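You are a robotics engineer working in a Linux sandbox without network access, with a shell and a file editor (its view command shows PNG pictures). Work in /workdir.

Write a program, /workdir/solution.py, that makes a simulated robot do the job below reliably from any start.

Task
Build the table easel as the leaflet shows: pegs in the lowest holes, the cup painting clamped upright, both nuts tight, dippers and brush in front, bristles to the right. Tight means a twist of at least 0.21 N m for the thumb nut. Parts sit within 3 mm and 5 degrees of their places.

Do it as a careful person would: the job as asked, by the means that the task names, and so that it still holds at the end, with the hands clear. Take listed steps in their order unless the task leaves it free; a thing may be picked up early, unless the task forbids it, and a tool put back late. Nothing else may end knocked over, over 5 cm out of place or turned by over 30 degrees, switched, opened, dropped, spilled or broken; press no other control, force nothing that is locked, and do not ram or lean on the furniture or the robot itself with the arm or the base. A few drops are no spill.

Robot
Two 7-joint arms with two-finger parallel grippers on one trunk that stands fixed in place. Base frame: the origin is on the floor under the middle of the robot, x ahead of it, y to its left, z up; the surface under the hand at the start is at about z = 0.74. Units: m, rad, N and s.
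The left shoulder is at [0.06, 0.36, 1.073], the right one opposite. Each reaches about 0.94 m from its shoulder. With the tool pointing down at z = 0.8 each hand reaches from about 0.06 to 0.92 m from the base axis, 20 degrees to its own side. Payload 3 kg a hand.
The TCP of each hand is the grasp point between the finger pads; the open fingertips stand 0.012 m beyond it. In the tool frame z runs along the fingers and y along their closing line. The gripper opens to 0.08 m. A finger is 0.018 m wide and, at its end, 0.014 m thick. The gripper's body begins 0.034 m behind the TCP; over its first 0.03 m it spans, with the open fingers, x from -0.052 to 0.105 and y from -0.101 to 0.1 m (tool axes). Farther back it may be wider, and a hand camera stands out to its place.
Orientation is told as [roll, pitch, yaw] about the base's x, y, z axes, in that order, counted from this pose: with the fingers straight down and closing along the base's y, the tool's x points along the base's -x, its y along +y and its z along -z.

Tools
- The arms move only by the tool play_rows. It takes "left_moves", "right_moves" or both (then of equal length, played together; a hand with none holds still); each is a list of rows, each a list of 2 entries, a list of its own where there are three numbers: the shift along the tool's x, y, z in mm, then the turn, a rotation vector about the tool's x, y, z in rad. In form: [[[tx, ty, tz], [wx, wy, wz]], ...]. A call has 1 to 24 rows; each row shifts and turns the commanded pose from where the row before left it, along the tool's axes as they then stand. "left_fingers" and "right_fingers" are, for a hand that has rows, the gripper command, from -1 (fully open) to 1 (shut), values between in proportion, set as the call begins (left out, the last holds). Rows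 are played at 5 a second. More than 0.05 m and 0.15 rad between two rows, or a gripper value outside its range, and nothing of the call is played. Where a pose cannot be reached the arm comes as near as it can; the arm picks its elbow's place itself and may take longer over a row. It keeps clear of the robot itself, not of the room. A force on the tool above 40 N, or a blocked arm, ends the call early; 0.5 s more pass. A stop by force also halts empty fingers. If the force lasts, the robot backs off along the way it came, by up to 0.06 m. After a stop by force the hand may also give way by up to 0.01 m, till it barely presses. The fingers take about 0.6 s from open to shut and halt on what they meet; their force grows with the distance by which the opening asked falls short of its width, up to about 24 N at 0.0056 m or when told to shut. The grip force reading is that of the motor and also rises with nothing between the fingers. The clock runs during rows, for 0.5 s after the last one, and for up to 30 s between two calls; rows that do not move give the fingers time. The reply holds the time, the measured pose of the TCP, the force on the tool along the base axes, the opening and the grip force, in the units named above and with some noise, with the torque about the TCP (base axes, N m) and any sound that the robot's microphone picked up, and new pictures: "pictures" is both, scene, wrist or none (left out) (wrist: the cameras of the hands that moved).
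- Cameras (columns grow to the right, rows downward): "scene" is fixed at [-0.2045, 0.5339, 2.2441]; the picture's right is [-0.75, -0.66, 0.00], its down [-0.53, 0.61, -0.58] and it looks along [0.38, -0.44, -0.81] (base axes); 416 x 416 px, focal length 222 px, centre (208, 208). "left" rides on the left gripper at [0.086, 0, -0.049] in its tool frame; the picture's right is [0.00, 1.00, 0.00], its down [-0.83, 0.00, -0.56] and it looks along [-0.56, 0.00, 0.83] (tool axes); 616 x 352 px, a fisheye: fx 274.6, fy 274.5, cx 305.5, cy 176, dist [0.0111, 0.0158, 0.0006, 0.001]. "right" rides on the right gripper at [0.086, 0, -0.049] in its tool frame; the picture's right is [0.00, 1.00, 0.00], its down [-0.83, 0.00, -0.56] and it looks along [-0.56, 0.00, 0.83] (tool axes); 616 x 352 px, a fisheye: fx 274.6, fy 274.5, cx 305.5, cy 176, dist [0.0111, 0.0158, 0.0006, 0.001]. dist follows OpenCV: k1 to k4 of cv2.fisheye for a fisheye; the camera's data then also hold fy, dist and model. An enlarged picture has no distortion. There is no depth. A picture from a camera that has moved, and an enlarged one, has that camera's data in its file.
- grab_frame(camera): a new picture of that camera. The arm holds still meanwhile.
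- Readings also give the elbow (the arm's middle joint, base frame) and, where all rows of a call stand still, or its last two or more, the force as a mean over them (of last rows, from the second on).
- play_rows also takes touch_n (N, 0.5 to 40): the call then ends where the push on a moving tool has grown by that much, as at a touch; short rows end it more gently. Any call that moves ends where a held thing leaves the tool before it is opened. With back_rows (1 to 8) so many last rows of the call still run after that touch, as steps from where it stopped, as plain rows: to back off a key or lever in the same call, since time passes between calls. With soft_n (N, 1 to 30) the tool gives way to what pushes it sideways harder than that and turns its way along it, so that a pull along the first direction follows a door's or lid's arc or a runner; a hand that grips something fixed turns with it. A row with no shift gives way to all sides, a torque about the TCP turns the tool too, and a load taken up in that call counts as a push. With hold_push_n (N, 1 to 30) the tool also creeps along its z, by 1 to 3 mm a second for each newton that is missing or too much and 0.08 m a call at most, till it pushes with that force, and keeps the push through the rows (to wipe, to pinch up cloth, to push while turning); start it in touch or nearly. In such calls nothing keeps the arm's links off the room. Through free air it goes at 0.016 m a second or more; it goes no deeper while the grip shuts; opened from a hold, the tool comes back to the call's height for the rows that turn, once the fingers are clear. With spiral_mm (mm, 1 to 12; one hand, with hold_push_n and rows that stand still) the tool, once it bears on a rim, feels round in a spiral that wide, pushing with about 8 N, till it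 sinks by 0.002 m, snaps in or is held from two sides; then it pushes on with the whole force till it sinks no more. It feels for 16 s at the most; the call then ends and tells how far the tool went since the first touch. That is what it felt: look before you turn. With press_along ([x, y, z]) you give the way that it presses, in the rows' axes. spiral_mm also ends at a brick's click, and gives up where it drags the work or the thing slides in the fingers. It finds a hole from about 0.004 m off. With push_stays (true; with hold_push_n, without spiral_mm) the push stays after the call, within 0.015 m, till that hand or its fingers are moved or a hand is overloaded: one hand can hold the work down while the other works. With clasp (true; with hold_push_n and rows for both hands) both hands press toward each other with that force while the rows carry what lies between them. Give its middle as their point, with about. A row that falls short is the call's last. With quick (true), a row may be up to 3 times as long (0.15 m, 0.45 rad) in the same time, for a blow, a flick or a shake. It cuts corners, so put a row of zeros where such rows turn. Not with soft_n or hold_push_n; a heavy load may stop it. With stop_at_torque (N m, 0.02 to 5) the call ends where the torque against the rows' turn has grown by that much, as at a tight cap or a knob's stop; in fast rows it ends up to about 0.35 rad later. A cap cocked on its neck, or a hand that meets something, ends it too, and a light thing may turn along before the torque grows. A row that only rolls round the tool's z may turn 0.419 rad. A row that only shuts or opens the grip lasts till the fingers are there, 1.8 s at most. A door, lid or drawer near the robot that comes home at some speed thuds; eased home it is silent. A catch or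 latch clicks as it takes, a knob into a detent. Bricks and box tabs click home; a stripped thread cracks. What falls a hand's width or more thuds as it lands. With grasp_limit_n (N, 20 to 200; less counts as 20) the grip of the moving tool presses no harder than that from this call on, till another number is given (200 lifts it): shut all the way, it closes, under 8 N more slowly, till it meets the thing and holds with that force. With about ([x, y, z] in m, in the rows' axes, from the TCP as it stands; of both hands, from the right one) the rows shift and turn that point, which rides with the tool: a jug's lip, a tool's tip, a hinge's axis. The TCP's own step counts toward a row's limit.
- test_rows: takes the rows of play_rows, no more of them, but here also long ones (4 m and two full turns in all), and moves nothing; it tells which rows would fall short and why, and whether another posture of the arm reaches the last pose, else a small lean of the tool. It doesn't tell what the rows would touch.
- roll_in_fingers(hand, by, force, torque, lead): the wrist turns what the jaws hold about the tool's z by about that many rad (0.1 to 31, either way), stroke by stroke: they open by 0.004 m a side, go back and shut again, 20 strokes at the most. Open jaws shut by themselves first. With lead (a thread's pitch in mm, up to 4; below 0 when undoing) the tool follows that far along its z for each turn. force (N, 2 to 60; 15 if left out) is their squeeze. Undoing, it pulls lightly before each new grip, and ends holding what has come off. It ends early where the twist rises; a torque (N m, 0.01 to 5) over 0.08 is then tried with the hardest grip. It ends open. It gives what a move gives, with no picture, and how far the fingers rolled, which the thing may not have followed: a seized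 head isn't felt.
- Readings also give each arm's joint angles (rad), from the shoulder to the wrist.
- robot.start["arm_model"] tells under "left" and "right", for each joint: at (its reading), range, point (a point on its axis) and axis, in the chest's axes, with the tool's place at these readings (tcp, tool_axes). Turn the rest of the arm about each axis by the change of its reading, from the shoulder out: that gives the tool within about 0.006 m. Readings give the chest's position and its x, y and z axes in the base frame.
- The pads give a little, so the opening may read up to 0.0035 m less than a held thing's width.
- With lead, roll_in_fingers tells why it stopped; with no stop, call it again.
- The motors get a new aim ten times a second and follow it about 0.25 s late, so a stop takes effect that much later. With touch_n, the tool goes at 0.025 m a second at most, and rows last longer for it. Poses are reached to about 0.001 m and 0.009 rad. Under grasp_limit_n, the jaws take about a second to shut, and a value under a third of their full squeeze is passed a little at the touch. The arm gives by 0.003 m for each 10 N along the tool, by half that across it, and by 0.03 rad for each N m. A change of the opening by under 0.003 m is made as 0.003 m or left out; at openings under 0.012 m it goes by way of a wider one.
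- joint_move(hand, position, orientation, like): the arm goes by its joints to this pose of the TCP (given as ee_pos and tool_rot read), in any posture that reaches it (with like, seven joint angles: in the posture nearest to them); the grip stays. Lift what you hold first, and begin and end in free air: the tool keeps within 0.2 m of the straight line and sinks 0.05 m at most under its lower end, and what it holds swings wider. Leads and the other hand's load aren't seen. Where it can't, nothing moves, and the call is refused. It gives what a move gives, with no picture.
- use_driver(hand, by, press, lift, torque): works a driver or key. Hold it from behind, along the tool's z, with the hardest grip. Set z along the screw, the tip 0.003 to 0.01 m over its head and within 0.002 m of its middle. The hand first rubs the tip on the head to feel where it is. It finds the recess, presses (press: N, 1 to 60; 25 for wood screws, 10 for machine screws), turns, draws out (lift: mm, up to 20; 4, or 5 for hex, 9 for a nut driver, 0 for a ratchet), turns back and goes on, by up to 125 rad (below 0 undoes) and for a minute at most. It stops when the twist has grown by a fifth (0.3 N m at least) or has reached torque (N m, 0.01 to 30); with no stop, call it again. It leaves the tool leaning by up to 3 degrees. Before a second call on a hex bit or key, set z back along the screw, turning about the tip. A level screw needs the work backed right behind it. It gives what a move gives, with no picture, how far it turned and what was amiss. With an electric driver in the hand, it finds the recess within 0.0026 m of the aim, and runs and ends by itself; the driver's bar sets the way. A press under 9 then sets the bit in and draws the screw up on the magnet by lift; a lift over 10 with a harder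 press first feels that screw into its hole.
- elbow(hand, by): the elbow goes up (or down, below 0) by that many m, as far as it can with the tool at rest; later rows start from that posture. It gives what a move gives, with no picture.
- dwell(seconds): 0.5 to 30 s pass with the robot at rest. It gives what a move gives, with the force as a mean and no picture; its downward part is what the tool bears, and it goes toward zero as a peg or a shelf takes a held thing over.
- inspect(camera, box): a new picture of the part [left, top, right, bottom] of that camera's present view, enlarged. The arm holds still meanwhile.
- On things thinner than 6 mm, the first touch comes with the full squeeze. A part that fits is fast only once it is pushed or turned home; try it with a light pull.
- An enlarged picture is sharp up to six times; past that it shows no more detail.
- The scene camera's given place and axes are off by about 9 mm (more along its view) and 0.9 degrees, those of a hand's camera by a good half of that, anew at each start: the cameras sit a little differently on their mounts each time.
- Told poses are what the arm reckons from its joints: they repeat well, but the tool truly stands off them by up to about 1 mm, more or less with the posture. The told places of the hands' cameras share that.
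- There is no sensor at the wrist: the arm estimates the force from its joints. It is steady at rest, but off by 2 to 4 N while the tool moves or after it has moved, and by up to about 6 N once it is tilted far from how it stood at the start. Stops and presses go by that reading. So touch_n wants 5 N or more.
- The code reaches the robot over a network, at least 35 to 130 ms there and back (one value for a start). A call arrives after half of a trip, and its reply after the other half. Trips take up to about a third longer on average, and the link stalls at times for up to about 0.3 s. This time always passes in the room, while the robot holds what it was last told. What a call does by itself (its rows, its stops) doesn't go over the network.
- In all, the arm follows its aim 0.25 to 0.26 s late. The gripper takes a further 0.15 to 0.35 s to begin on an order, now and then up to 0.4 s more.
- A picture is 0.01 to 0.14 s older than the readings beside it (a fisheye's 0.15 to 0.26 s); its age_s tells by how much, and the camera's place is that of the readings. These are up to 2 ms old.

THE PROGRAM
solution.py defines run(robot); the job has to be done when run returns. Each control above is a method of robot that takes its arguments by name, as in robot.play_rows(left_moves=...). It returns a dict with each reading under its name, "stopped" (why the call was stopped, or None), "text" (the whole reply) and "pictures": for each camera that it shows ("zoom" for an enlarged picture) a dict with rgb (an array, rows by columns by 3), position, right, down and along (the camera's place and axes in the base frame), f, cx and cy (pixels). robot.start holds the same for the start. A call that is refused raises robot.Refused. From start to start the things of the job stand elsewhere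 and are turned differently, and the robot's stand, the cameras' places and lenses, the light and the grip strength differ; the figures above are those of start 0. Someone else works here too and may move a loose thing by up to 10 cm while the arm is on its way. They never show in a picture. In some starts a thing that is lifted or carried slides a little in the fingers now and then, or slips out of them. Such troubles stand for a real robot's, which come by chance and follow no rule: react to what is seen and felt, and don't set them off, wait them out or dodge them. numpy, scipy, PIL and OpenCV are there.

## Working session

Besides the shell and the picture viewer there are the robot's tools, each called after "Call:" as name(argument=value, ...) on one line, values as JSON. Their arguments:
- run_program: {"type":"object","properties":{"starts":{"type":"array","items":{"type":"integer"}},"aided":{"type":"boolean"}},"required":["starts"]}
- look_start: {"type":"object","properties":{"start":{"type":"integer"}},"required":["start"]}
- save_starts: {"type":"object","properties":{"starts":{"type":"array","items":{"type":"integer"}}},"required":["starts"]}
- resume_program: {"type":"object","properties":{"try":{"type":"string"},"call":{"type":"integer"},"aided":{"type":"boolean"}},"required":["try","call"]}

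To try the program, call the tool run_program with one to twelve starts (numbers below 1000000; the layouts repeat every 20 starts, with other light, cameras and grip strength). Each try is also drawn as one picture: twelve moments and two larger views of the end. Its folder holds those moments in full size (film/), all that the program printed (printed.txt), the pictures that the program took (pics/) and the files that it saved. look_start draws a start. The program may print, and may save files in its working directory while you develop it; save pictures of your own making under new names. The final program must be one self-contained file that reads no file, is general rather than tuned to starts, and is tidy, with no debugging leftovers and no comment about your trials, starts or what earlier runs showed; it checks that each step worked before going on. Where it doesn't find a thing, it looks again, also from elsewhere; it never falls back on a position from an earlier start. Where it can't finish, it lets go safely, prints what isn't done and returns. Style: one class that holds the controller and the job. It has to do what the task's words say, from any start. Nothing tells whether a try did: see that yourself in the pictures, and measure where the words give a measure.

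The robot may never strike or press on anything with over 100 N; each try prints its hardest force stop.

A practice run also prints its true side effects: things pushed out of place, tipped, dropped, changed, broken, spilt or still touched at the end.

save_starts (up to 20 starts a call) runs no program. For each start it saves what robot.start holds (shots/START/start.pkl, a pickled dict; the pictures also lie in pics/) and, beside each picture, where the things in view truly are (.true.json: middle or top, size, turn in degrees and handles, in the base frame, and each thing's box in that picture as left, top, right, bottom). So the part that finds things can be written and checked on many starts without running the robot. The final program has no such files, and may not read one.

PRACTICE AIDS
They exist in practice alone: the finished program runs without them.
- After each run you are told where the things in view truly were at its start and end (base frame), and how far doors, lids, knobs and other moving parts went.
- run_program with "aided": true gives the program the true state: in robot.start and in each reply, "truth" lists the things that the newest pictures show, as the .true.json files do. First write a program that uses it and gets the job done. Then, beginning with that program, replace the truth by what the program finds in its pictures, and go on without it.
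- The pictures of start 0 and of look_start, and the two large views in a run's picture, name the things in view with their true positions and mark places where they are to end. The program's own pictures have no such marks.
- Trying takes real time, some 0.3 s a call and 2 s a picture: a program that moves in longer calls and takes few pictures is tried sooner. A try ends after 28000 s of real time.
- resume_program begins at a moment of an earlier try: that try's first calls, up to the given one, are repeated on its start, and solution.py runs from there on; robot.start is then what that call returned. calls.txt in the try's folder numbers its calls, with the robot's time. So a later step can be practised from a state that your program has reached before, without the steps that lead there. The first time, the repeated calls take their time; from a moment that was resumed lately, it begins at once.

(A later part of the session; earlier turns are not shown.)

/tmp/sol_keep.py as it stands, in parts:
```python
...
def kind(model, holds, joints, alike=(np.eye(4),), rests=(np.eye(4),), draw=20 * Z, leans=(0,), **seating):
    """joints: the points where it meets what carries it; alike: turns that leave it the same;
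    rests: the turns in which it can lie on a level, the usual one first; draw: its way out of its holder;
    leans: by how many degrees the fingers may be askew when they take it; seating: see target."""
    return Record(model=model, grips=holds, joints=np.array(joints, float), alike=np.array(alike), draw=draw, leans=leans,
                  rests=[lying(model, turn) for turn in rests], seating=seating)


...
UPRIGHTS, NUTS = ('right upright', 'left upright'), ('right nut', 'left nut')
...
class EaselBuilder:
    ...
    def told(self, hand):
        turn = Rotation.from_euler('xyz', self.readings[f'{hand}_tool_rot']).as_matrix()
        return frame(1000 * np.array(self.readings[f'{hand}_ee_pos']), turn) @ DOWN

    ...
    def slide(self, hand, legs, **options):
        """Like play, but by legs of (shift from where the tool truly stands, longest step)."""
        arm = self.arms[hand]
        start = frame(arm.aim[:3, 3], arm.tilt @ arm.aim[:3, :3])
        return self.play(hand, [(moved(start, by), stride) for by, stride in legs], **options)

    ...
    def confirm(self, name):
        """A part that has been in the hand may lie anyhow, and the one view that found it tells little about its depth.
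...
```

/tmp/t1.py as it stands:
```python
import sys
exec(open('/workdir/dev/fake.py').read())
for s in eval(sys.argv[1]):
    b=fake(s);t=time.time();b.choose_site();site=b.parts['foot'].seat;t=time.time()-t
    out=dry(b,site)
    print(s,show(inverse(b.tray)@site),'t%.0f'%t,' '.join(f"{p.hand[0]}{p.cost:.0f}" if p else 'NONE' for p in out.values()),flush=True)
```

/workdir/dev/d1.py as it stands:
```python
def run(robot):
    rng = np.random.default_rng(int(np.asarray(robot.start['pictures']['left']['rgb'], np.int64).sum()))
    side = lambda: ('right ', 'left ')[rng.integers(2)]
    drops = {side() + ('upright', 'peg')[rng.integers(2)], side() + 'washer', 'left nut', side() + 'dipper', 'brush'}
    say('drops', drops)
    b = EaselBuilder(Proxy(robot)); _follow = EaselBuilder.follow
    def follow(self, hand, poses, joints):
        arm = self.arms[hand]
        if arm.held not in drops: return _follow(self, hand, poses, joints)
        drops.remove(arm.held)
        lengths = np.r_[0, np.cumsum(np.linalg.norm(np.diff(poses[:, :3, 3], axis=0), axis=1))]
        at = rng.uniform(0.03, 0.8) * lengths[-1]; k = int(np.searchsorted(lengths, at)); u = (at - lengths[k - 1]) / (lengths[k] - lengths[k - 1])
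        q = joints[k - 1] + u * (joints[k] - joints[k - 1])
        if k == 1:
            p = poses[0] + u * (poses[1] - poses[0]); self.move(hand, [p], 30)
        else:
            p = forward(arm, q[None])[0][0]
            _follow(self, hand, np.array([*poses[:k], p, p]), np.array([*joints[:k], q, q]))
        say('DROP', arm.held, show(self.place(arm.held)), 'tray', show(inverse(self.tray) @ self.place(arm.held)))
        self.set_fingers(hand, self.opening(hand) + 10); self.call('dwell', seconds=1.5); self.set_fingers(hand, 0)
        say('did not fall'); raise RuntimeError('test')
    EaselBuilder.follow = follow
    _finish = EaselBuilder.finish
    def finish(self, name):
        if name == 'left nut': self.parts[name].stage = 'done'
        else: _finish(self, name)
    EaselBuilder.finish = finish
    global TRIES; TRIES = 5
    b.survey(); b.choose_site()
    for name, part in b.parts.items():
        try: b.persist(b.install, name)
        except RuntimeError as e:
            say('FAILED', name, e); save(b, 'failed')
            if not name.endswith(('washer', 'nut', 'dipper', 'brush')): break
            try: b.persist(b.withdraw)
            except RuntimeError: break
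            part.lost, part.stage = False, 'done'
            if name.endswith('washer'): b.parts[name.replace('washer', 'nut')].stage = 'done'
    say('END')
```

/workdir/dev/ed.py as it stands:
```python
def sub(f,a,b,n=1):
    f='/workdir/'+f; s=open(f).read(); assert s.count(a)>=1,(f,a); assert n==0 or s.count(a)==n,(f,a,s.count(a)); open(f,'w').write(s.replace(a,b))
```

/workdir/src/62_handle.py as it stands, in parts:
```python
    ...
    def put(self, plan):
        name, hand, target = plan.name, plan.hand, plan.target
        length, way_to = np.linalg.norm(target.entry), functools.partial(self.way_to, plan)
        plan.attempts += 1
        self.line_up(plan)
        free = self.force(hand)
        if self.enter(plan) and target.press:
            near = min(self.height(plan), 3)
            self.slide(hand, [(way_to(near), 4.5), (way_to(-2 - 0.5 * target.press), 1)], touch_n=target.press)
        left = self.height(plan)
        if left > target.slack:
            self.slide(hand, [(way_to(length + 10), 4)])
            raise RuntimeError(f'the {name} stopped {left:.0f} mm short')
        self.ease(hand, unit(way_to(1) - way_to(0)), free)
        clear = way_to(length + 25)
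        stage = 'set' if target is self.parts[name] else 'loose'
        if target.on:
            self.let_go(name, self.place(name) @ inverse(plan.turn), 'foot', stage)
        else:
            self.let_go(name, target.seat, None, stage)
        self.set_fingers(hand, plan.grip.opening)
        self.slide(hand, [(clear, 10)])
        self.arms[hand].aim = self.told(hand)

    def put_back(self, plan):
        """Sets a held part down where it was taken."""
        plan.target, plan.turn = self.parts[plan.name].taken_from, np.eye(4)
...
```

```bash
cd /workdir; python3 - <<'P'
exec(open('/workdir/dev/ed.py').read())
sub('src/62_handle.py',"""        self.slide(hand, [(clear, 10)])
        self.arms[hand].aim = self.told(hand)
""","""        self.slide(hand, [(clear, 10)])
        self.arms[hand].aim = self.told(hand)
        if stage == 'loose' and len(self.parts[name].kind.rests) > 1:
            self.parts[name].lost = not self.confirm(name)
""")
s=open('dev/d1.py').read()
s=s.replace("drops = {side() + ('upright', 'peg')[rng.integers(2)], side() + 'washer', 'left nut', side() + 'dipper', 'brush'}","drops = {side() + 'upright', 'left nut', 'right dipper', 'left dipper'}")
s=s.replace("rng.uniform(0.03, 0.8)","rng.uniform(0.03, 0.5)")
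s=s.replace("for name, part in b.parts.items():\n","for name in ('foot', *UPRIGHTS, 'left nut', 'right dipper', 'left dipper'):\n        part = b.parts[name]\n")
s=s.replace("if not name.endswith(('washer', 'nut', 'dipper', 'brush')): break","if name == 'foot': break")
s=s.replace("if name.endswith('washer'): b.parts[name.replace('washer', 'nut')].stage = 'done'","if name.endswith('upright'): b.parts['left nut'].stage = 'done'")
open('dev/d2.py','w').write(s)
P
cat dev/d2.py | tail -16; dev/build.sh d2.py; (python3 /tmp/t1.py 'range(0,20)' > /tmp/t1.out 2>&1 &)
```

```text
        if name == 'left nut': self.parts[name].stage = 'done'
        else: _finish(self, name)
    EaselBuilder.finish = finish
    global TRIES; TRIES = 5
    b.survey(); b.choose_site()
    for name in ('foot', *UPRIGHTS, 'left nut', 'right dipper', 'left dipper'):
        part = b.parts[name]
        try: b.persist(b.install, name)
        except RuntimeError as e:
            say('FAILED', name, e); save(b, 'failed')
            if name == 'foot': break
            try: b.persist(b.withdraw)
            except RuntimeError: break
            part.lost, part.stage = False, 'done'
            if name.endswith('upright'): b.parts['left nut'].stage = 'done'
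    say('END')
```

Call:
run_program(starts=[141,146,147,148,157,158])

```text
start 141: the program ran to its end; ended at 2368 s after 562 calls; force stops 0; side effects: none; picture: runs/058_start141/film.png
truly, at the start (base frame, m): easel foot middle [0.748, -0.045, 0.771], turned 25.0 degrees; easel upright middle [0.91, 0.337, 0.877], turned -95.0 degrees; ledge peg middle [0.788, -0.215, 0.768], turned -95.0 degrees; thick washer middle [0.776, -0.344, 0.763], turned -95.0 degrees; small steel dipper middle [0.692, -0.337, 0.767], turned -95.0 degrees; easel upright middle [0.901, 0.237, 0.877], turned -95.0 degrees; ledge peg middle [0.783, -0.275, 0.768], turned -95.0 degrees; thick washer middle [0.771, -0.404, 0.763], turned -95.0 degrees; small steel dipper middle [0.687, -0.397, 0.767], turned -95.0 degrees; dark easel ledge middle [0.638, 0.301, 0.763], turned 94.0 degrees; small cup painting middle [0.864, -0.322, 0.817], turned -95.0 degrees; easel clamp bar middle [0.754, 0.33, 0.761], turned 75.0 degrees; easel head rail middle [0.837, 0.278, 0.758], turned -95.0 degrees; black study brush middle [0.615, -0.291, 0.768], turned -95.0 degrees; thumb nut middle [0.703, -0.208, 0.76], turned -95.0 degrees; thumb nut middle [0.698, -0.267, 0.76], turned -95.0 degrees
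truly, at the end (base frame, m): easel foot middle [0.678, 0.005, 0.771], turned -65.0 degrees; easel upright middle [0.976, 0.236, 0.748], turned -179.0 degrees; ledge peg middle [0.788, -0.215, 0.768], turned -95.0 degrees; thick washer middle [0.776, -0.344, 0.763], turned -95.0 degrees; small steel dipper middle [0.634, 0.029, 0.773], turned -40.0 degrees; easel upright middle [0.751, -0.071, 0.877], turned -65.0 degrees; ledge peg middle [0.783, -0.275, 0.768], turned -95.0 degrees; thick washer middle [0.771, -0.404, 0.763], turned -95.0 degrees; small steel dipper middle [-0.305, -0.341, 0.015], turned -67.0 degrees; dark easel ledge middle [0.638, 0.301, 0.763], turned 94.0 degrees; small cup painting middle [0.864, -0.322, 0.817], turned -95.0 degrees; easel clamp bar middle [0.754, 0.33, 0.761], turned 75.0 degrees; easel head rail middle [0.832, 0.278, 0.758], turned -97.0 degrees; black study brush middle [0.615, -0.291, 0.768], turned -95.0 degrees; thumb nut middle [0.703, -0.208, 0.76], turned -95.0 degrees; thumb nut middle [0.698, -0.267, 0.76], turned -95.0 degrees
[0] drops {'left nut', 'right dipper', 'left upright', 'left dipper'}
[99] DROP left upright [850.19 259.33 816.84] [0.12 4.13 2.11] tray [-62.75 577.06  64.84] [0.12 4.13 6.8 ]
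[103] !!! Trying again: the left upright slipped out of the fingers.
solution.py:1804: UserWarning: Gimbal lock detected. Setting third angle to zero since it is not possible to uniquely determine all angles.
  if after: after(self, r, *a, **k)
[115] !!! Trying again: no hand can bring the left upright to its seat.
solution.py:1802: UserWarning: Gimbal lock detected. Setting third angle to zero since it is not possible to uniquely determine all angles.
  if before: before(self, *a, **k)
[166] !!! Trying again: the left upright was not found.
[216] !!! Trying again: the left upright was not found.
[262] FAILED left upright the left upright was not found
[271] DROP right dipper [ 515.27 -410.33  877.36] [ -3.58  14.21 -19.44] tray [-341.8  -117.75  125.36] [ -3.58  14.21 -14.75]
[275] !!! Trying again: the right dipper slipped out of the fingers.
[351] !!! Trying again: the right dipper was not found.
[427] !!! Trying again: the right dipper was not found.
[488] !!! Trying again: the right dipper was not found.
[517] FAILED right dipper the right dipper is not where it was
[526] DROP left dipper [ 691.14 -336.43  863.53] [ -0.02  -0.09 -30.02] tray [-172.56  -29.72  111.53] [ -0.02  -0.09 -25.33]
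[530] !!! Trying again: the left dipper slipped out of the fingers.
[562] END

start 146: the program ran to its end; ended at 599 s after 318 calls; force stops 0; side effects: none; picture: runs/058_start146/film.png
truly, at the start (base frame, m): easel foot middle [0.735, -0.037, 0.771], turned 130.0 degrees; easel upright middle [0.894, 0.327, 0.877], turned -93.0 degrees; ledge peg middle [0.785, -0.227, 0.768], turned -93.0 degrees; thick washer middle [0.777, -0.357, 0.763], turned -93.0 degrees; small steel dipper middle [0.692, -0.352, 0.767], turned -93.0 degrees; easel upright middle [0.888, 0.227, 0.877], turned -93.0 degrees; ledge peg middle [0.782, -0.287, 0.768], turned -93.0 degrees; thick washer middle [0.773, -0.417, 0.763], turned -93.0 degrees; small steel dipper middle [0.674, -0.415, 0.767], turned -159.0 degrees; dark easel ledge middle [0.604, 0.324, 0.76], turned -90.0 degrees; small cup painting middle [0.864, -0.332, 0.817], turned -93.0 degrees; easel clamp bar middle [0.751, 0.271, 0.761], turned -93.0 degrees; easel head rail middle [0.823, 0.266, 0.758], turned -93.0 degrees; black study brush middle [0.615, -0.307, 0.768], turned -93.0 degrees; thumb nut middle [0.7, -0.222, 0.76], turned -93.0 degrees; thumb nut middle [0.696, -0.282, 0.76], turned -93.0 degrees
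truly, at the end (base frame, m): easel foot middle [0.688, -0.017, 0.771], turned -57.0 degrees; easel upright middle [0.664, 0.087, 0.877], turned 123.0 degrees; ledge peg middle [0.8, -0.231, 0.768], turned -93.0 degrees; thick washer middle [0.795, -0.361, 0.763], turned -92.0 degrees; small steel dipper middle [0.64, 0.001, 0.773], turned -105.0 degrees; easel upright middle [0.771, -0.082, 0.877], turned -57.0 degrees; ledge peg middle [0.798, -0.29, 0.768], turned -94.0 degrees; thick washer middle [0.793, -0.421, 0.763], turned -92.0 degrees; small steel dipper middle [0.684, -0.066, 0.773], turned 143.0 degrees; dark easel ledge middle [0.601, 0.323, 0.758], turned -91.0 degrees; small cup painting middle [0.885, -0.334, 0.817], turned -92.0 degrees; easel clamp bar middle [0.755, 0.266, 0.761], turned -92.0 degrees; easel head rail middle [0.827, 0.264, 0.758], turned -92.0 degrees; black study brush middle [0.632, -0.314, 0.768], turned -92.0 degrees; thumb nut middle [0.714, -0.227, 0.76], turned -92.0 degrees; thumb nut middle [0.686, -0.29, 0.76], turned -93.0 degrees
[0] drops {'left upright', 'left nut', 'left dipper', 'right dipper'}
[101] DROP left upright [848.85 329.08 812.91] [ 0.27 -0.23 -3.73] tray [-55.47 659.44  60.91] [ 0.27 -0.23 -0.27]
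[105] !!! Trying again: the left upright slipped out of the fingers.
[144] !!! Trying again: the left nut is not where it was.
[154] DROP left nut [ 685.89 -290.62  862.31] [ -0.24  -0.07 -29.98] tray [-180.74   31.04  110.31] [ -0.24  -0.07 -26.51]
[158] !!! Trying again: the left nut slipped out of the fingers.
[190] !!! Trying again: the left upright is not where it should be.
[190] !!! Trying again: there is no place to look from.
[190] FAILED left nut there is no place to look from
[220] !!! Trying again: the right dipper is not where it was.
[230] DROP right dipper [ 714.31 -302.61  857.28] [-0.34  1.11 30.34] tray [-151.64   20.79  105.28] [-0.34  1.11 33.8 ]
[234] !!! Trying again: the right dipper slipped out of the fingers.
[268] !!! Trying again: the left dipper is not where it was.
[281] DROP left dipper [ 713.15 -265.79  865.1 ] [-0.45  0.88 30.07] tray [-155.02   57.47  113.1 ] [-0.45  0.88 33.53]
[285] !!! Trying again: the left dipper slipped out of the fingers.
[318] END

start 147: the program ran to its end; ended at 710 s after 372 calls; force stops 0; side effects: none; picture: runs/058_start147/film.png
truly, at the start (base frame, m): easel foot middle [0.764, -0.029, 0.771], turned -88.0 degrees; easel upright middle [0.885, 0.37, 0.877], turned -90.0 degrees; ledge peg middle [0.811, -0.19, 0.768], turned -90.0 degrees; thick washer middle [0.81, -0.32, 0.763], turned -90.0 degrees; small steel dipper middle [0.725, -0.32, 0.767], turned -90.0 degrees; easel upright middle [0.885, 0.27, 0.877], turned -90.0 degrees; ledge peg middle [0.811, -0.25, 0.768], turned -90.0 degrees; thick washer middle [0.81, -0.38, 0.763], turned -90.0 degrees; small steel dipper middle [0.725, -0.38, 0.767], turned -90.0 degrees; dark easel ledge middle [0.615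, 0.395, 0.763], turned 57.0 degrees; small cup painting middle [0.895, -0.29, 0.817], turned -90.0 degrees; easel clamp bar middle [0.746, 0.305, 0.761], turned -90.0 degrees; easel head rail middle [0.823, 0.453, 0.757], turned -79.0 degrees; black study brush middle [0.645, -0.28, 0.768], turned -90.0 degrees; thumb nut middle [0.725, -0.19, 0.76], turned -90.0 degrees; thumb nut middle [0.705, -0.267, 0.76], turned 149.0 degrees
truly, at the end (base frame, m): easel foot middle [0.704, -0.047, 0.771], turned -43.0 degrees; easel upright middle [0.655, 0.047, 0.877], turned 137.0 degrees; ledge peg middle [0.81, -0.19, 0.768], turned -90.0 degrees; thick washer middle [0.81, -0.32, 0.763], turned -90.0 degrees; small steel dipper middle [0.655, -0.041, 0.773], turned -33.0 degrees; easel upright middle [0.801, -0.09, 0.877], turned -43.0 degrees; ledge peg middle [0.81, -0.25, 0.768], turned -90.0 degrees; thick washer middle [0.81, -0.38, 0.763], turned -90.0 degrees; small steel dipper middle [0.713, -0.096, 0.773], turned 37.0 degrees; dark easel ledge middle [0.615, 0.395, 0.763], turned 57.0 degrees; small cup painting middle [0.895, -0.29, 0.817], turned -90.0 degrees; easel clamp bar middle [0.747, 0.305, 0.761], turned -90.0 degrees; easel head rail middle [0.823, 0.453, 0.757], turned -79.0 degrees; black study brush middle [0.644, -0.28, 0.768], turned -90.0 degrees; thumb nut middle [0.733, -0.205, 0.76], turned -75.0 degrees; thumb nut middle [0.697, -0.237, 0.76], turned 153.0 degrees
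[0] drops {'left nut', 'right dipper', 'left dipper', 'right upright'}
[63] DROP right upright [852.88 274.89 844.6 ] [0.46 0.35 0.12] tray [-39.45 562.36  92.6 ] [ 0.46  0.35 -0.3 ]
[67] !!! Trying again: the right upright slipped out of the fingers.
[143] DROP left nut [ 712.85 -204.89  825.55] [-0.73  0.64 -4.99] tray [-183.02   83.63   73.55] [-0.73  0.64 -5.42]
[147] !!! Trying again: the left nut slipped out of the fingers.
[179] !!! Trying again: the left upright is not where it should be.
[179] !!! Trying again: there is no place to look from.
[179] !!! Trying again: there is no place to look from.
[179] FAILED left nut there is no place to look from
[187] !!! Trying again: the left nut stopped 17 mm short.
[230] DROP right dipper [ 729.33 -357.93  838.59] [-0.18  0.11  3.84] tray [-167.67  -69.53   86.59] [-0.18  0.11  3.42]
[234] !!! Trying again: the right dipper slipped out of the fingers.
[272] DROP left dipper [ 715.44 -204.28  826.23] [-0.62  0.43 18.98] tray [-180.42   84.22   74.23] [-0.62  0.43 18.56]
[276] !!! Trying again: the left dipper slipped out of the fingers.
[285] !!! Trying again: no hand can bring the left dipper to its seat.
[307] !!! Trying again: no hand can bring the left dipper to its seat.
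[315] !!! Trying again: no hand can bring the left dipper to its seat.
[372] END

start 148: the program ran to its end; ended at 643 s after 325 calls; force stops 0; side effects: none; picture: runs/058_start148/film.png
truly, at the start (base frame, m): easel foot middle [0.662, 0.032, 0.771], turned 131.0 degrees; easel upright middle [0.877, 0.406, 0.877], turned -90.0 degrees; ledge peg middle [0.804, -0.154, 0.768], turned -90.0 degrees; thick washer middle [0.804, -0.284, 0.763], turned -90.0 degrees; small steel dipper middle [0.719, -0.285, 0.767], turned -90.0 degrees; easel upright middle [0.877, 0.306, 0.877], turned -90.0 degrees; ledge peg middle [0.804, -0.214, 0.768], turned -90.0 degrees; thick washer middle [0.804, -0.344, 0.763], turned -90.0 degrees; small steel dipper middle [0.717, -0.361, 0.767], turned -22.0 degrees; dark easel ledge middle [0.651, 0.34, 0.763], turned -90.0 degrees; small cup painting middle [0.889, -0.254, 0.817], turned -90.0 degrees; easel clamp bar middle [0.739, 0.34, 0.761], turned -90.0 degrees; easel head rail middle [0.81, 0.341, 0.758], turned -90.0 degrees; black study brush middle [0.639, -0.245, 0.768], turned -90.0 degrees; thumb nut middle [0.718, -0.155, 0.76], turned -90.0 degrees; thumb nut middle [0.706, -0.222, 0.76], turned 29.0 degrees
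truly, at the end (base frame, m): easel foot middle [0.673, 0.035, 0.771], turned -59.0 degrees; easel upright middle [0.652, 0.139, 0.877], turned -59.0 degrees; ledge peg middle [0.804, -0.154, 0.768], turned -90.0 degrees; thick washer middle [0.804, -0.284, 0.763], turned -90.0 degrees; small steel dipper middle [0.626, 0.054, 0.773], turned -73.0 degrees; easel upright middle [0.754, -0.033, 0.877], turned -59.0 degrees; ledge peg middle [0.804, -0.214, 0.768], turned -90.0 degrees; thick washer middle [0.804, -0.344, 0.763], turned -90.0 degrees; small steel dipper middle [0.667, -0.015, 0.773], turned 7.0 degrees; dark easel ledge middle [0.651, 0.34, 0.763], turned -90.0 degrees; small cup painting middle [0.889, -0.254, 0.817], turned -90.0 degrees; easel clamp bar middle [0.739, 0.34, 0.761], turned -90.0 degrees; easel head rail middle [0.81, 0.341, 0.758], turned -90.0 degrees; black study brush middle [0.639, -0.245, 0.768], turned -90.0 degrees; thumb nut middle [0.719, -0.154, 0.76], turned -92.0 degrees; thumb nut middle [0.652, 0.139, 1.0], turned 58.0 degrees
[0] drops {'left upright', 'left dipper', 'left nut', 'right dipper'}
[96] DROP left upright [739.23 399.19 944.09] [0.14 0.07 0.4 ] tray [-147.03  654.17  192.09] [0.14 0.07 0.26]
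[100] !!! Trying again: the left upright slipped out of the fingers.
[184] DROP left nut [ 693.5  -168.33  827.57] [-0.34  0.56 45.3 ] tray [-194.14   86.77   75.57] [-0.34  0.56 45.16]
[188] !!! Trying again: the left nut slipped out of the fingers.
[230] DROP right dipper [ 715.27 -195.91  839.37] [-0.19  1.28 -1.37] tray [-172.44   59.13   87.37] [-0.19  1.28 -1.51]
[234] !!! Trying again: the right dipper slipped out of the fingers.
[273] DROP left dipper [ 716.32 -230.07  797.26] [ 0.27  0.57 30.45] tray [-171.48   24.97   45.26] [ 0.27  0.57 30.31]
[277] !!! Trying again: the left dipper slipped out of the fingers.
[295] !!! Trying again: the left dipper is not between the fingers.
[325] END

start 157: the program ran to its end; ended at 924 s after 287 calls; force stops 0; side effects: none; picture: runs/058_start157/film.png
truly, at the start (base frame, m): easel foot middle [0.676, -0.033, 0.771], turned -103.0 degrees; easel upright middle [0.888, 0.354, 0.877], turned -90.0 degrees; ledge peg middle [0.809, -0.206, 0.768], turned -90.0 degrees; thick washer middle [0.807, -0.336, 0.763], turned -90.0 degrees; small steel dipper middle [0.722, -0.335, 0.767], turned -90.0 degrees; easel upright middle [0.887, 0.254, 0.877], turned -90.0 degrees; ledge peg middle [0.809, -0.266, 0.768], turned -90.0 degrees; thick washer middle [0.807, -0.396, 0.763], turned -90.0 degrees; small steel dipper middle [0.723, -0.407, 0.767], turned -45.0 degrees; dark easel ledge middle [0.617, 0.318, 0.763], turned -116.0 degrees; small cup painting middle [0.893, -0.307, 0.817], turned -90.0 degrees; easel clamp bar middle [0.749, 0.29, 0.761], turned -90.0 degrees; easel head rail middle [0.82, 0.289, 0.758], turned -90.0 degrees; black study brush middle [0.643, -0.295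, 0.768], turned -90.0 degrees; thumb nut middle [0.723, -0.205, 0.76], turned -90.0 degrees; thumb nut middle [0.723, -0.265, 0.76], turned -90.0 degrees
truly, at the end (base frame, m): easel foot middle [0.681, 0.006, 0.771], turned -75.0 degrees; easel upright middle [0.957, 0.267, 0.752], turned 25.0 degrees; ledge peg middle [0.809, -0.206, 0.768], turned -90.0 degrees; thick washer middle [0.807, -0.336, 0.763], turned -90.0 degrees; small steel dipper middle [0.642, 0.037, 0.773], turned -135.0 degrees; easel upright middle [0.74, -0.082, 0.877], turned -75.0 degrees; ledge peg middle [0.808, -0.266, 0.768], turned -90.0 degrees; thick washer middle [0.807, -0.396, 0.763], turned -90.0 degrees; small steel dipper middle [0.663, -0.039, 0.773], turned 15.0 degrees; dark easel ledge middle [0.617, 0.318, 0.763], turned -116.0 degrees; small cup painting middle [0.893, -0.307, 0.817], turned -90.0 degrees; easel clamp bar middle [0.749, 0.29, 0.761], turned -90.0 degrees; easel head rail middle [0.805, 0.29, 0.758], turned -83.0 degrees; black study brush middle [0.643, -0.295, 0.768], turned -90.0 degrees; thumb nut middle [0.723, -0.205, 0.76], turned -90.0 degrees; thumb nut middle [0.723, -0.265, 0.76], turned -90.0 degrees
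[0] drops {'left dipper', 'right dipper', 'left upright', 'left nut'}
[95] DROP left upright [866.31 316.58 818.27] [-0.21  1.64  1.75] tray [-31.33 622.3   66.27] [-0.21  1.64  2.22]
[99] !!! Trying again: the left upright slipped out of the fingers.
[111] !!! Trying again: no hand can bring the left upright to its seat.
[121] !!! Trying again: no hand can bring the left upright to its seat.
[171] !!! Trying again: the left upright was not found.
[183] FAILED left upright no hand can bring the left upright to its seat
[192] DROP right dipper [ 686.75 -404.87  839.47] [ 0.1  -0.08 14.57] tray [-204.99 -100.59   87.47] [ 0.1  -0.08 15.04]
[196] !!! Trying again: the right dipper slipped out of the fingers.
[239] DROP left dipper [ 677.01 -159.7   837.91] [-0.93  3.01 22.21] tray [-216.73  144.49   85.91] [-0.93  3.01 22.68]
[243] !!! Trying again: the left dipper slipped out of the fingers.
[287] END

start 158: the program ran to its end; ended at 2065 s after 406 calls; force stops 0; side effects: none; picture: runs/058_start158/film.png
truly, at the start (base frame, m): easel foot middle [0.673, 0.016, 0.771], turned 23.0 degrees; easel upright middle [0.866, 0.398, 0.877], turned -93.0 degrees; ledge peg middle [0.765, -0.158, 0.768], turned -93.0 degrees; thick washer middle [0.758, -0.288, 0.763], turned -93.0 degrees; small steel dipper middle [0.673, -0.284, 0.767], turned -93.0 degrees; easel upright middle [0.861, 0.298, 0.877], turned -93.0 degrees; ledge peg middle [0.762, -0.218, 0.768], turned -93.0 degrees; thick washer middle [0.755, -0.348, 0.763], turned -93.0 degrees; small steel dipper middle [0.671, -0.344, 0.767], turned -93.0 degrees; dark easel ledge middle [0.596, 0.382, 0.763], turned -114.0 degrees; small cup painting middle [0.845, -0.262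, 0.817], turned -93.0 degrees; easel clamp bar middle [0.725, 0.339, 0.761], turned -93.0 degrees; easel head rail middle [0.796, 0.336, 0.758], turned -93.0 degrees; black study brush middle [0.595, -0.24, 0.768], turned -93.0 degrees; thumb nut middle [0.662, -0.155, 0.76], turned 8.0 degrees; thumb nut middle [0.677, -0.214, 0.76], turned -93.0 degrees
truly, at the end (base frame, m): easel foot middle [0.645, 0.037, 0.771], turned -64.0 degrees; easel upright middle [0.91, 0.365, 0.779], turned -127.0 degrees; ledge peg middle [0.765, -0.158, 0.768], turned -93.0 degrees; thick washer middle [0.758, -0.288, 0.763], turned -93.0 degrees; small steel dipper middle [0.601, 0.06, 0.773], turned 5.0 degrees; easel upright middle [0.721, -0.037, 0.877], turned -63.0 degrees; ledge peg middle [0.762, -0.218, 0.768], turned -93.0 degrees; thick washer middle [0.755, -0.348, 0.763], turned -93.0 degrees; small steel dipper middle [0.635, -0.011, 0.773], turned -48.0 degrees; dark easel ledge middle [0.596, 0.382, 0.763], turned -114.0 degrees; small cup painting middle [0.845, -0.262, 0.817], turned -93.0 degrees; easel clamp bar middle [0.725, 0.339, 0.761], turned -93.0 degrees; easel head rail middle [0.796, 0.336, 0.758], turned -93.0 degrees; black study brush middle [0.592, -0.24, 0.77], turned -88.0 degrees; thumb nut middle [0.663, -0.155, 0.76], turned 8.0 degrees; thumb nut middle [0.677, -0.214, 0.76], turned -93.0 degrees
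[0] drops {'left nut', 'left dipper', 'right dipper', 'left upright'}
[93] DROP left upright [809.76 394.7  855.04] [-0.11 -0.39 -3.15] tray [-67.39 654.29 103.04] [-0.11 -0.39 -0.37]
[97] !!! Trying again: the left upright slipped out of the fingers.
[145] !!! Trying again: the left upright was not found.
[208] !!! Trying again: the left upright was not found.
[253] !!! Trying again: the left upright was not found.
[315] FAILED left upright the left upright was not found
[324] DROP right dipper [ 641.54 -184.66  832.21] [  0.49   6.29 -25.85] tray [-207.31   67.45   80.21] [  0.49   6.29 -23.07]
[328] !!! Trying again: the right dipper slipped out of the fingers.
[367] DROP left dipper [ 609.3  -291.76  882.68] [ -0.06  -0.08 -29.94] tray [-234.32  -41.09  130.68] [ -0.06  -0.08 -27.16]
[371] !!! Trying again: the left dipper slipped out of the fingers.
[406] END
```

```bash
cd /workdir; cat /tmp/t1.out; awk '/DROP left nut/,/FAILED left nut/' runs/058_start146/log.txt | cut -c1-230 | tail -62
```

```text
0 [-215.  290.    0.] [ 0.  0. 30.] t31 l0 l10 l2 r14 r13 l7 r16 l1 l1 r3 r7 r2 r3 r0 r0 l8
1 [-215.  310.    0.] [ 0.  0. 30.] t42 r1 l9 l2 r14 r13 l11 r9 l2 l5 r1 r1 r2 r2 r0 r0 r13
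2 [-215.  310.    0.] [ 0.  0. 30.] t74 r4 l10 l3 r14 r17 r21 r14 l5 l4 r1 r0 r1 r0 r0 r0 r12
3 [-215.  310.    0.] [ 0.  0. 30.] t76 r1 l9 l2 r14 r13 l8 r14 l2 l2 r1 r2 r2 r2 r0 r0 r12
4 [-215.  290.    0.] [ 0.  0. 30.] t31 l0 l10 l2 r15 r13 l7 r10 l2 l1 r1 r1 r2 r2 r0 r0 l10
5 [-215.  290.    0.] [ 0.  0. 30.] t29 l1 l10 l2 r15 r13 l8 r16 l1 l2 r3 r6 r2 r4 r0 r0 l8
6 [-215.  310.    0.] [ 0.  0. 30.] t27 r2 l10 l2 r14 r13 l8 r9 l2 l3 r1 r1 r0 r1 r0 r0 r13
7 [-215.  310.    0.] [ 0.  0. 15.] t25 r0 l8 l1 r14 r13 l9 r16 l2 l3 r1 r2 r1 r3 r0 r0 r11
8 [-215.  290.    0.] [ 0.  0. 30.] t22 l1 l10 l2 r14 r13 l7 r14 l1 l1 r1 r2 r2 r2 r0 r0 r11
9 [-215.  290.    0.] [ 0.  0. 30.] t48 l1 l10 l2 r14 r34 l7 r15 l1 l1 r3 r7 r2 r4 r0 r0 l8
10 [-215.  290.    0.] [ 0.  0. 30.] t28 r0 l10 l2 r15 r13 l7 r8 l1 l4 r1 r1 r1 r2 r0 r0 l10
11 [-215.  290.    0.] [ 0.  0. 30.] t43 r5 l10 l2 r14 r13 NONE r14 l1 l1 r1 r2 r2 r2 r0 r0 r11
12 [-215.  290.    0.] [ 0.  0. 30.] t42 l1 l9 l2 r15 r13 l10 r13 l1 l4 r2 r7 r2 r3 r0 r0 l8
13 [-215.  290.    0.] [ 0.  0. 30.] t48 l6 l10 l2 r14 r13 NONE r11 l2 l1 r1 r1 r2 r2 r0 r0 r12
14 [-215.  290.    0.] [ 0.  0. 30.] t57 l1 l10 l2 r14 r13 l7 r20 l1 l7 r4 r6 r2 r3 r0 r0 l9
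15 [-215.  290.    0.] [ 0.  0. 30.] t54 l1 l9 l2 r14 r13 l7 r10 l1 l2 r1 r2 r2 r2 r0 r0 l10
16 [-215.  370.    0.] [0. 0. 0.] t128 r0 l5 l1 r15 r14 l9 r8 l3 l9 r0 r1 r0 r2 r0 r0 r13
17 [-215.  310.    0.] [ 0.  0. 15.] t73 r0 l8 l1 r15 r13 l9 r15 l2 l3 r0 r2 r0 r2 r0 r0 r12
18 [-215.  290.    0.] [ 0.  0. 30.] t47 r0 l10 l2 r15 r13 l7 r7 l1 l1 r1 r1 r0 r2 r0 r0 l9
19 [-215.  290.    0.] [ 0.  0. 30.] t19 r1 l9 l2 r15 r13 l8 r11 l5 l4 r1 r2 r2 r2 r0 r0 l12
[171]    obs left nut [ 715.   -226.47  752.14] [0.18 0.64 0.01]
[171]    fit v42 NUT share 0.88 score 0.87 n 128 change [-0.66 -2.37  2.   -0.31 -0.41  0.  ]
[171]    obs left nut [ 714.43 -227.12  752.44] [0.08 0.56 0.01]
[171]    fit v40 NUT share 0.87 score 0.82 n 130 change [ 0.68  3.29  1.94  0.12 -0.13 -0.  ]
[171]    fit v41 NUT share 0.85 score 0.80 n 130 change [-2.59 -1.82  1.11 -0.2   0.02 -0.  ]
[171]    fit v42 NUT share 0.87 score 0.85 n 128 change [-0.18 -1.6   1.5  -0.08 -0.16 -0.  ]
[171]    fit v40 NUT share 0.59 score 0.58 n 170 change [ 0.32 -4.27 -2.1  -0.67  0.24 -0.  ]
[171]    obs left nut [ 715.81 -226.34  773.68] [179.44  -0.12   0.  ]
[171]    fit v41 NUT share 0.56 score 0.56 n 170 change [-4.11  2.86 -1.27  0.93  0.18 -0.  ]
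[171]    obs left nut [ 715.25 -226.35  773.25] [179.96  -0.3    0.  ]
[171]    fit v42 NUT share 0.51 score 0.48 n 169 change [-0.21  3.5  -3.7  -0.58 -0.11  0.  ]
[171]    obs left nut [ 715.25 -226.35  773.25] [179.96  -0.3    0.  ]
[171]    fit v40 NUT share 0.60 score 0.59 n 170 change [ 0.05 -2.48 -2.3  -0.41  0.09  0.  ]
[171]    fit v41 NUT share 0.54 score 0.51 n 170 change [-2.88  2.11 -1.18  0.37  0.12 -0.  ]
[171]    fit v42 NUT share 0.50 score 0.47 n 169 change [-0.38  3.29 -3.2  -0.2  -0.06  0.  ]
[171]    sought left nut loose [ 714.43 -227.12  752.  ] [0. 0. 0.]
[171] TAKE left nut right 1.9 [ 714.43 -227.12  768.  ] [ 0. -0. 15.] opening 40
[172]    went [(733, -261, 913), (714, -227, 823)] right tcp [ 715. -228.  823.] tw -42 lean 0.00 elbow [ 319. -306. 1264.] side 1 q [ 0.21  0.69 -0.01  1.73  0.    0.72 -0.06] t 324.6 dq 0.01
[173]    fit v43 NUT share 0.79 score 0.76 n 127 change [-2.   -0.51  1.98 -0.07  1.2  -0.  ]
[173]    obs left nut [ 714.21 -227.62  752.09] [-0.01  0.45 15.  ]
[174]    play right {'right_fingers': 0.0} to [ 714.56 -227.52  798.09] err [-0.56  0.32  0.41] [-5.44 -1.34 -8.02] F [ 0.   1.3 -0.2] w 40.0
[175]    play right {'touch_n': 7} to [ 714.33 -227.59  768.09] err [-0.03  0.29  1.11] [-5.45 -3.34 -8.02] F [ 0.6  1.1 -0.1] w 40.0
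[176]    fingers right 0 26.599999999999998 37.8 F [ 0.6  1.1 -0.3]
[177]    play right {} to [ 714.33 -227.59  798.09] err [-0.33  0.39 -0.09] [-5.46 -1.34 -6.02] F [ 0.7  0.4 -0.5] w 26.6
[177] PUT left nut
[179]    went [(645, -241, 1020), (654, 99, 1041)] right tcp [ 654.   99. 1040.] tw -41 lean 0.01 elbow [ 277. -195. 1253.] side -3 q [ 0.64  0.73  0.03  1.06 -0.03  1.36 -0.06] t 336.8 dq 0.03
[180]    play right {} to [ 654.12   99.02 1025.69] err [ 0.58 -0.52  0.51] [-1.04 -6.44 -6.24] F [ 0.8  1.  -1.1] w 26.6
[181]    fit v44 NUT share 0.88 score 0.86 n 80 change [-0.86  0.41  0.18 -0.25  0.    0.  ]
[181]    fit v44 UPRIGHT share 0.30 score 0.30 n 120 change [ 0.39 -1.9   1.51 -0.09  0.01 -0.1 ]
[181]    obs left nut [ 654.35   98.27 1009.21] [-0.41  0.04 42.33]
[181]    obs left upright [653.96  95.97 755.8 ] [-0.56  0.32 26.97]
[181]    gap [3.28 3.24 1.24] off [-0.   -0.61 23.42]
[182]    went [(410, 403, 1123), (654, 288, 1255)] left tcp [ 654.  287. 1255.] tw -42 lean 0.18 elbow [ 184.  354. 1375.] side 1 q [ 0.03  0.13  0.03  1.44  0.18  1.56 -1.52] t 341.3 dq 0.02
[183]    fit v45 NUT share 0.76 score 0.74 n 68 change [ 1.41 -1.06  0.95 -0.12 -0.99  0.  ]
[183]    fit v45 UPRIGHT share 0.32 score 0.29 n 221 change [ 1.36  2.22 -0.13 -1.35  0.13  0.17]
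[183]    obs left nut [ 654.74   98.52 1009.28] [-0.41 -0.26 42.34]
[183]    obs left upright [653.96  95.97 755.8 ] [-0.56  0.32 26.97]
[183]    gap [3.18 3.17 1.03] off [ 0.46 -0.55 23.49]
[185]    went [(654, 287, 1255), (718, 338, 1220)] left tcp [ 718.  337. 1198.] tw -68 lean 0.41 elbow [ 271.  384. 1321.] side 4 q [-0.13  0.45  0.04  1.14  0.41  1.71 -1.91] t 344.2 dq 0.01
[186]    fit v46 NUT share 0.74 score 0.72 n 90 change [ 1.77 -0.92  1.18 -0.41 -0.36  0.  ]
[186]    fit v46 UPRIGHT share 0.31 score 0.30 n 187 change [ 1.58 -1.1   0.04  1.01  1.4   0.07]
[186]    obs left nut [ 654.91   98.6  1009.07] [-0.42 -0.44 42.34]
[186]    obs left upright [653.96  95.97 755.8 ] [-0.56  0.32 26.97]
[186]    gap [3.15 3.15 0.93] off [ 0.64 -0.56 23.28]
[187]    went [(718, 337, 1198), (590, 338, 1198)] left tcp [ 590.  338. 1197.] tw -37 lean 0.43 elbow [  90.  363. 1398.] side -1 q [-0.11 -0.16  0.01  1.98  0.46  1.28 -1.55] t 346.7 dq 0.03
[188]    fit v47 NUT share 0.82 score 0.78 n 54 change [ 0.96  0.02  0.27 -0.19 -0.5   0.  ]
[188]    fit v47 UPRIGHT share 0.45 score 0.43 n 198 change [ 0.7  -2.75 -0.5   1.12  1.18  0.01]
[188]    obs left nut [ 654.84   98.8  1009.07] [-0.42 -0.42 42.34]
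[188]    obs left upright [653.96  95.97 755.8 ] [-0.56  0.32 26.97]
[188]    gap [3.13 3.14 0.87] off [ 0.67 -0.36 23.28]
[189]    went [(590, 338, 1197), (654, 288, 1255)] left tcp [ 654.  287. 1254.] tw -42 lean 0.19 elbow [ 183.  356. 1376.] side 3 q [-0.02  0.13  0.09  1.44  0.18  1.55 -1.52] t 348.8 dq 0.08
[190]    fit v48 NUT share 0.77 score 0.73 n 70 change [ 1.15 -0.31  0.94 -0.28 -0.49  0.  ]
[190]    fit v48 UPRIGHT share 0.33 score 0.29 n 223 change [ 2.01  2.2   0.18 -1.55  0.1   0.43]
[190]    obs left nut [ 655.3    98.67 1009.21] [-0.43 -0.63 42.34]
[190]    obs left upright [653.96  95.97 755.8 ] [-0.56  0.32 26.97]
[190] !!! Trying again: the left upright is not where it should be.
[190] === STATE trouble robot time 348.8 real 530
[190] SEEK foot [667.79  -9.18 751.85] [-0.05  0.1  26.9 ]
[190] !!! Trying again: there is no place to look from.
[190] === STATE trouble robot time 348.8 real 530
[190] SEEK foot [667.79  -9.18 751.85] [-0.05  0.1  26.9 ]
[190] FAILED left nut there is no place to look from
```

```bash
cd /workdir; awk '/DROP left nut/,/stopped 17/' runs/058_start147/log.txt | cut -c1-230 | tail -52; sed -n 296,318p src/50_builder.py
```

```text
[173]    obs left upright [660.77 125.61 756.15] [-0.23  0.29 30.39]
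[173]    gap [3.17 3.17 0.98] off [-1.19  0.   22.67]
[174]    >> joint_move head pan, tilt: [0.061, 0.681]
[174]    went [(631, 241, 1294), (710, 310, 1255)] left tcp [ 710.  310. 1255.] tw -59 lean 0.18 elbow [ 263.  359. 1329.] side 3 q [-0.01  0.41  0.03  1.02  0.17  1.75 -1.78] t 327.4 dq 0.01
[175]    fit v43 NUT share 0.81 score 0.77 n 95 change [ 0.88 -0.21  2.22 -0.23 -0.44  0.03]
[175]    fit v43 UPRIGHT share 0.31 score 0.26 n 223 change [ 1.5   1.17  0.27 -0.9   0.35  0.28]
[175]    obs left nut [ 660.3   126.48 1009.16] [ 0.1   0.24 45.15]
[175]    obs left upright [660.77 125.61 756.15] [-0.23  0.29 30.39]
[175]    gap [3.14 3.15 0.91] off [-1.24 -0.02 23.  ]
[176]    >> joint_move head pan, tilt: [0.061, 0.681]
[176]    went [(710, 310, 1255), (661, 375, 1198)] left tcp [ 661.  375. 1198.] tw -56 lean 0.43 elbow [ 188.  381. 1373.] side -1 q [-0.15  0.15 -0.02  1.58  0.45  1.5  -1.8 ] t 329.5 dq 0.04
[177]    fit v44 NUT share 0.75 score 0.68 n 85 change [-0.28  0.15  1.16  0.02 -0.45 -0.  ]
[177]    fit v44 UPRIGHT share 0.41 score 0.33 n 189 change [-5.93  2.87 -0.9   0.21 -0.68 -0.18]
[177]    obs left nut [ 660.01  126.48 1009.27] [ 0.1   0.11 45.15]
[177]    obs left upright [660.77 125.61 756.15] [-0.23  0.29 30.39]
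[177]    gap [3.12 3.14 0.86] off [-1.49  0.14 23.11]
[178]    >> joint_move head pan, tilt: [0.061, 0.681]
[178]    went [(661, 375, 1198), (555, 311, 1106)] left tcp [ 555.  311. 1106.] tw -18 lean 0.61 elbow [  44.  366. 1399.] side 8 q [ 0.02 -0.3  -0.07  2.43  0.85  0.84 -1.63] t 332.1 dq 0.01
[179]    fit v45 NUT share 0.79 score 0.77 n 45 change [ 1.69  0.1   1.01 -0.07 -0.34  0.01]
[179]    fit v45 UPRIGHT share 0.43 score 0.32 n 153 change [ 0.82 -1.51  0.4   0.97 -0.25  0.02]
[179]    obs left nut [ 660.32  126.59 1009.36] [ 0.1  -0.   45.15]
[179]    obs left upright [660.77 125.61 756.15] [-0.23  0.29 30.39]
[179] !!! Trying again: the left upright is not where it should be.
[179] === STATE trouble robot time 332.1 real 490
[179] SEEK foot [681.12  22.19 752.14] [ 0.02  0.03 30.66]
[179] !!! Trying again: there is no place to look from.
[179] === STATE trouble robot time 332.1 real 490
[179] SEEK foot [681.12  22.19 752.14] [ 0.02  0.03 30.66]
[179] !!! Trying again: there is no place to look from.
[179] === STATE trouble robot time 332.1 real 490
[179] SEEK foot [681.12  22.19 752.14] [ 0.02  0.03 30.66]
[179] FAILED left nut there is no place to look from
[179] === STATE failed robot time 332.1 real 490
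[179] PUT left nut
[180]    >> joint_move head pan, tilt: [0.061, 0.681]
[181]    >> play_rows head pan, tilt: [0.061, 0.681]
[181]    went [(659, 126, 1027), (669, -225, 1070)] right tcp [ 738. -211.  824.] tw 67 lean 0.22 elbow [ 341. -318. 1234.] side -1 q [ 0.14  0.8   0.04  1.51  0.24  0.93 -2.07] t 338.6 dq 0.02
[182]    >> play_rows head pan, tilt: [0.061, 0.681]
[182]    play right {} to [ 737.43 -210.23  809.91] err [ 0.97 -0.27 -0.11] [ 0.56  6.75 -1.37] F [ 0.2  0.2 -0.7] w 27.2
[183]    >> play_rows head pan, tilt: [0.061, 0.681]
[183]    play right {} to [ 737.43 -210.23  807.91] err [ 1.07 -0.17 -0.21] [ 0.56  6.75 -1.37] F [ 0.3  0.3 -0.6] w 27.2
[184]    >> play_rows head pan, tilt: [0.061, 0.681]
[184]    slide right {} by [-1.15  0.27 -3.78] left [-0.05  0.27  0.22] F [ 0.1  0.8 -0.7] w 27.2
[185]    >> play_rows head pan, tilt: [0.061, 0.681]
[185]    slide right {'touch_n': 6} by [-0.05  0.27 -8.78] left [ 0.35  0.17 -0.18] F [1.2 2.  0.6] w 27.4
[186]    >> play_rows head pan, tilt: [0.061, 0.681]
[186]    >> play_rows stopped in row 4 (right hand): the force on the tool changed by as much as was asked; the commanded pose now lies on the row's line, as far along as the tool got
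[186]    STOP stopped in row 4 (right hand): the force on the tool changed by as much as was asked; the commanded pose now lies on the row's line, as far along as the tool got
[186]    slide right {'touch_n': 7.0} by [  0.35   0.17 -30.68] left [ -0.35   0.07 -22.68] F [ 2.1  0.9 -1.7] w 26.7
[187]    >> play_rows head pan, tilt: [0.061, 0.681]
[187]    slide right {} by [-0.32  0.08 22.82] left [-0.12 -0.22  0.32] F [ 0.1  1.6 -2.4] w 26.7
[187] !!! Trying again: the left nut stopped 17 mm short.
            choices += zip(cost, itertools.repeat(hand), tools)
        for _, hand, tool in sorted(choices, key=lambda choice: choice[0])[:16:3]:
            with contextlib.suppress(RuntimeError):
                self.travel(hand, tool)
                self.last_eye = (tool @ self.arms[hand].lens)[:3, 3]
                return self.snap(hand, around(points, margin))
        raise RuntimeError('there is no place to look from')

    def extent(self, name, margin=0.0):
        return carry(self.place(name), corners(self.parts[name].kind.model.bounds + [[-margin], [margin]]))

    def observe(self, names, doubt, view):
        """Corrects the places of parts from a view, which is allowed a small error of its own.
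        doubt: their joint covariance. Gives the parts that were seen and the doubt that is left."""
        places, seen = [self.place(name) for name in names], set()
        information = np.linalg.inv(block_diag(doubt, CAMERA_DOUBT))
        evidence = np.zeros(len(information))
        for i, (name, place) in enumerate(zip(names, places)):
            own = slice(6 * i, 6 * i + 6)
            found = fit(self.parts[name].kind.model, place, [view], doubt[own, own] + spread(1.2, 0.4),
                        view.other + self.bodies([name]))
            if found.share < 0.53:
                continue
```

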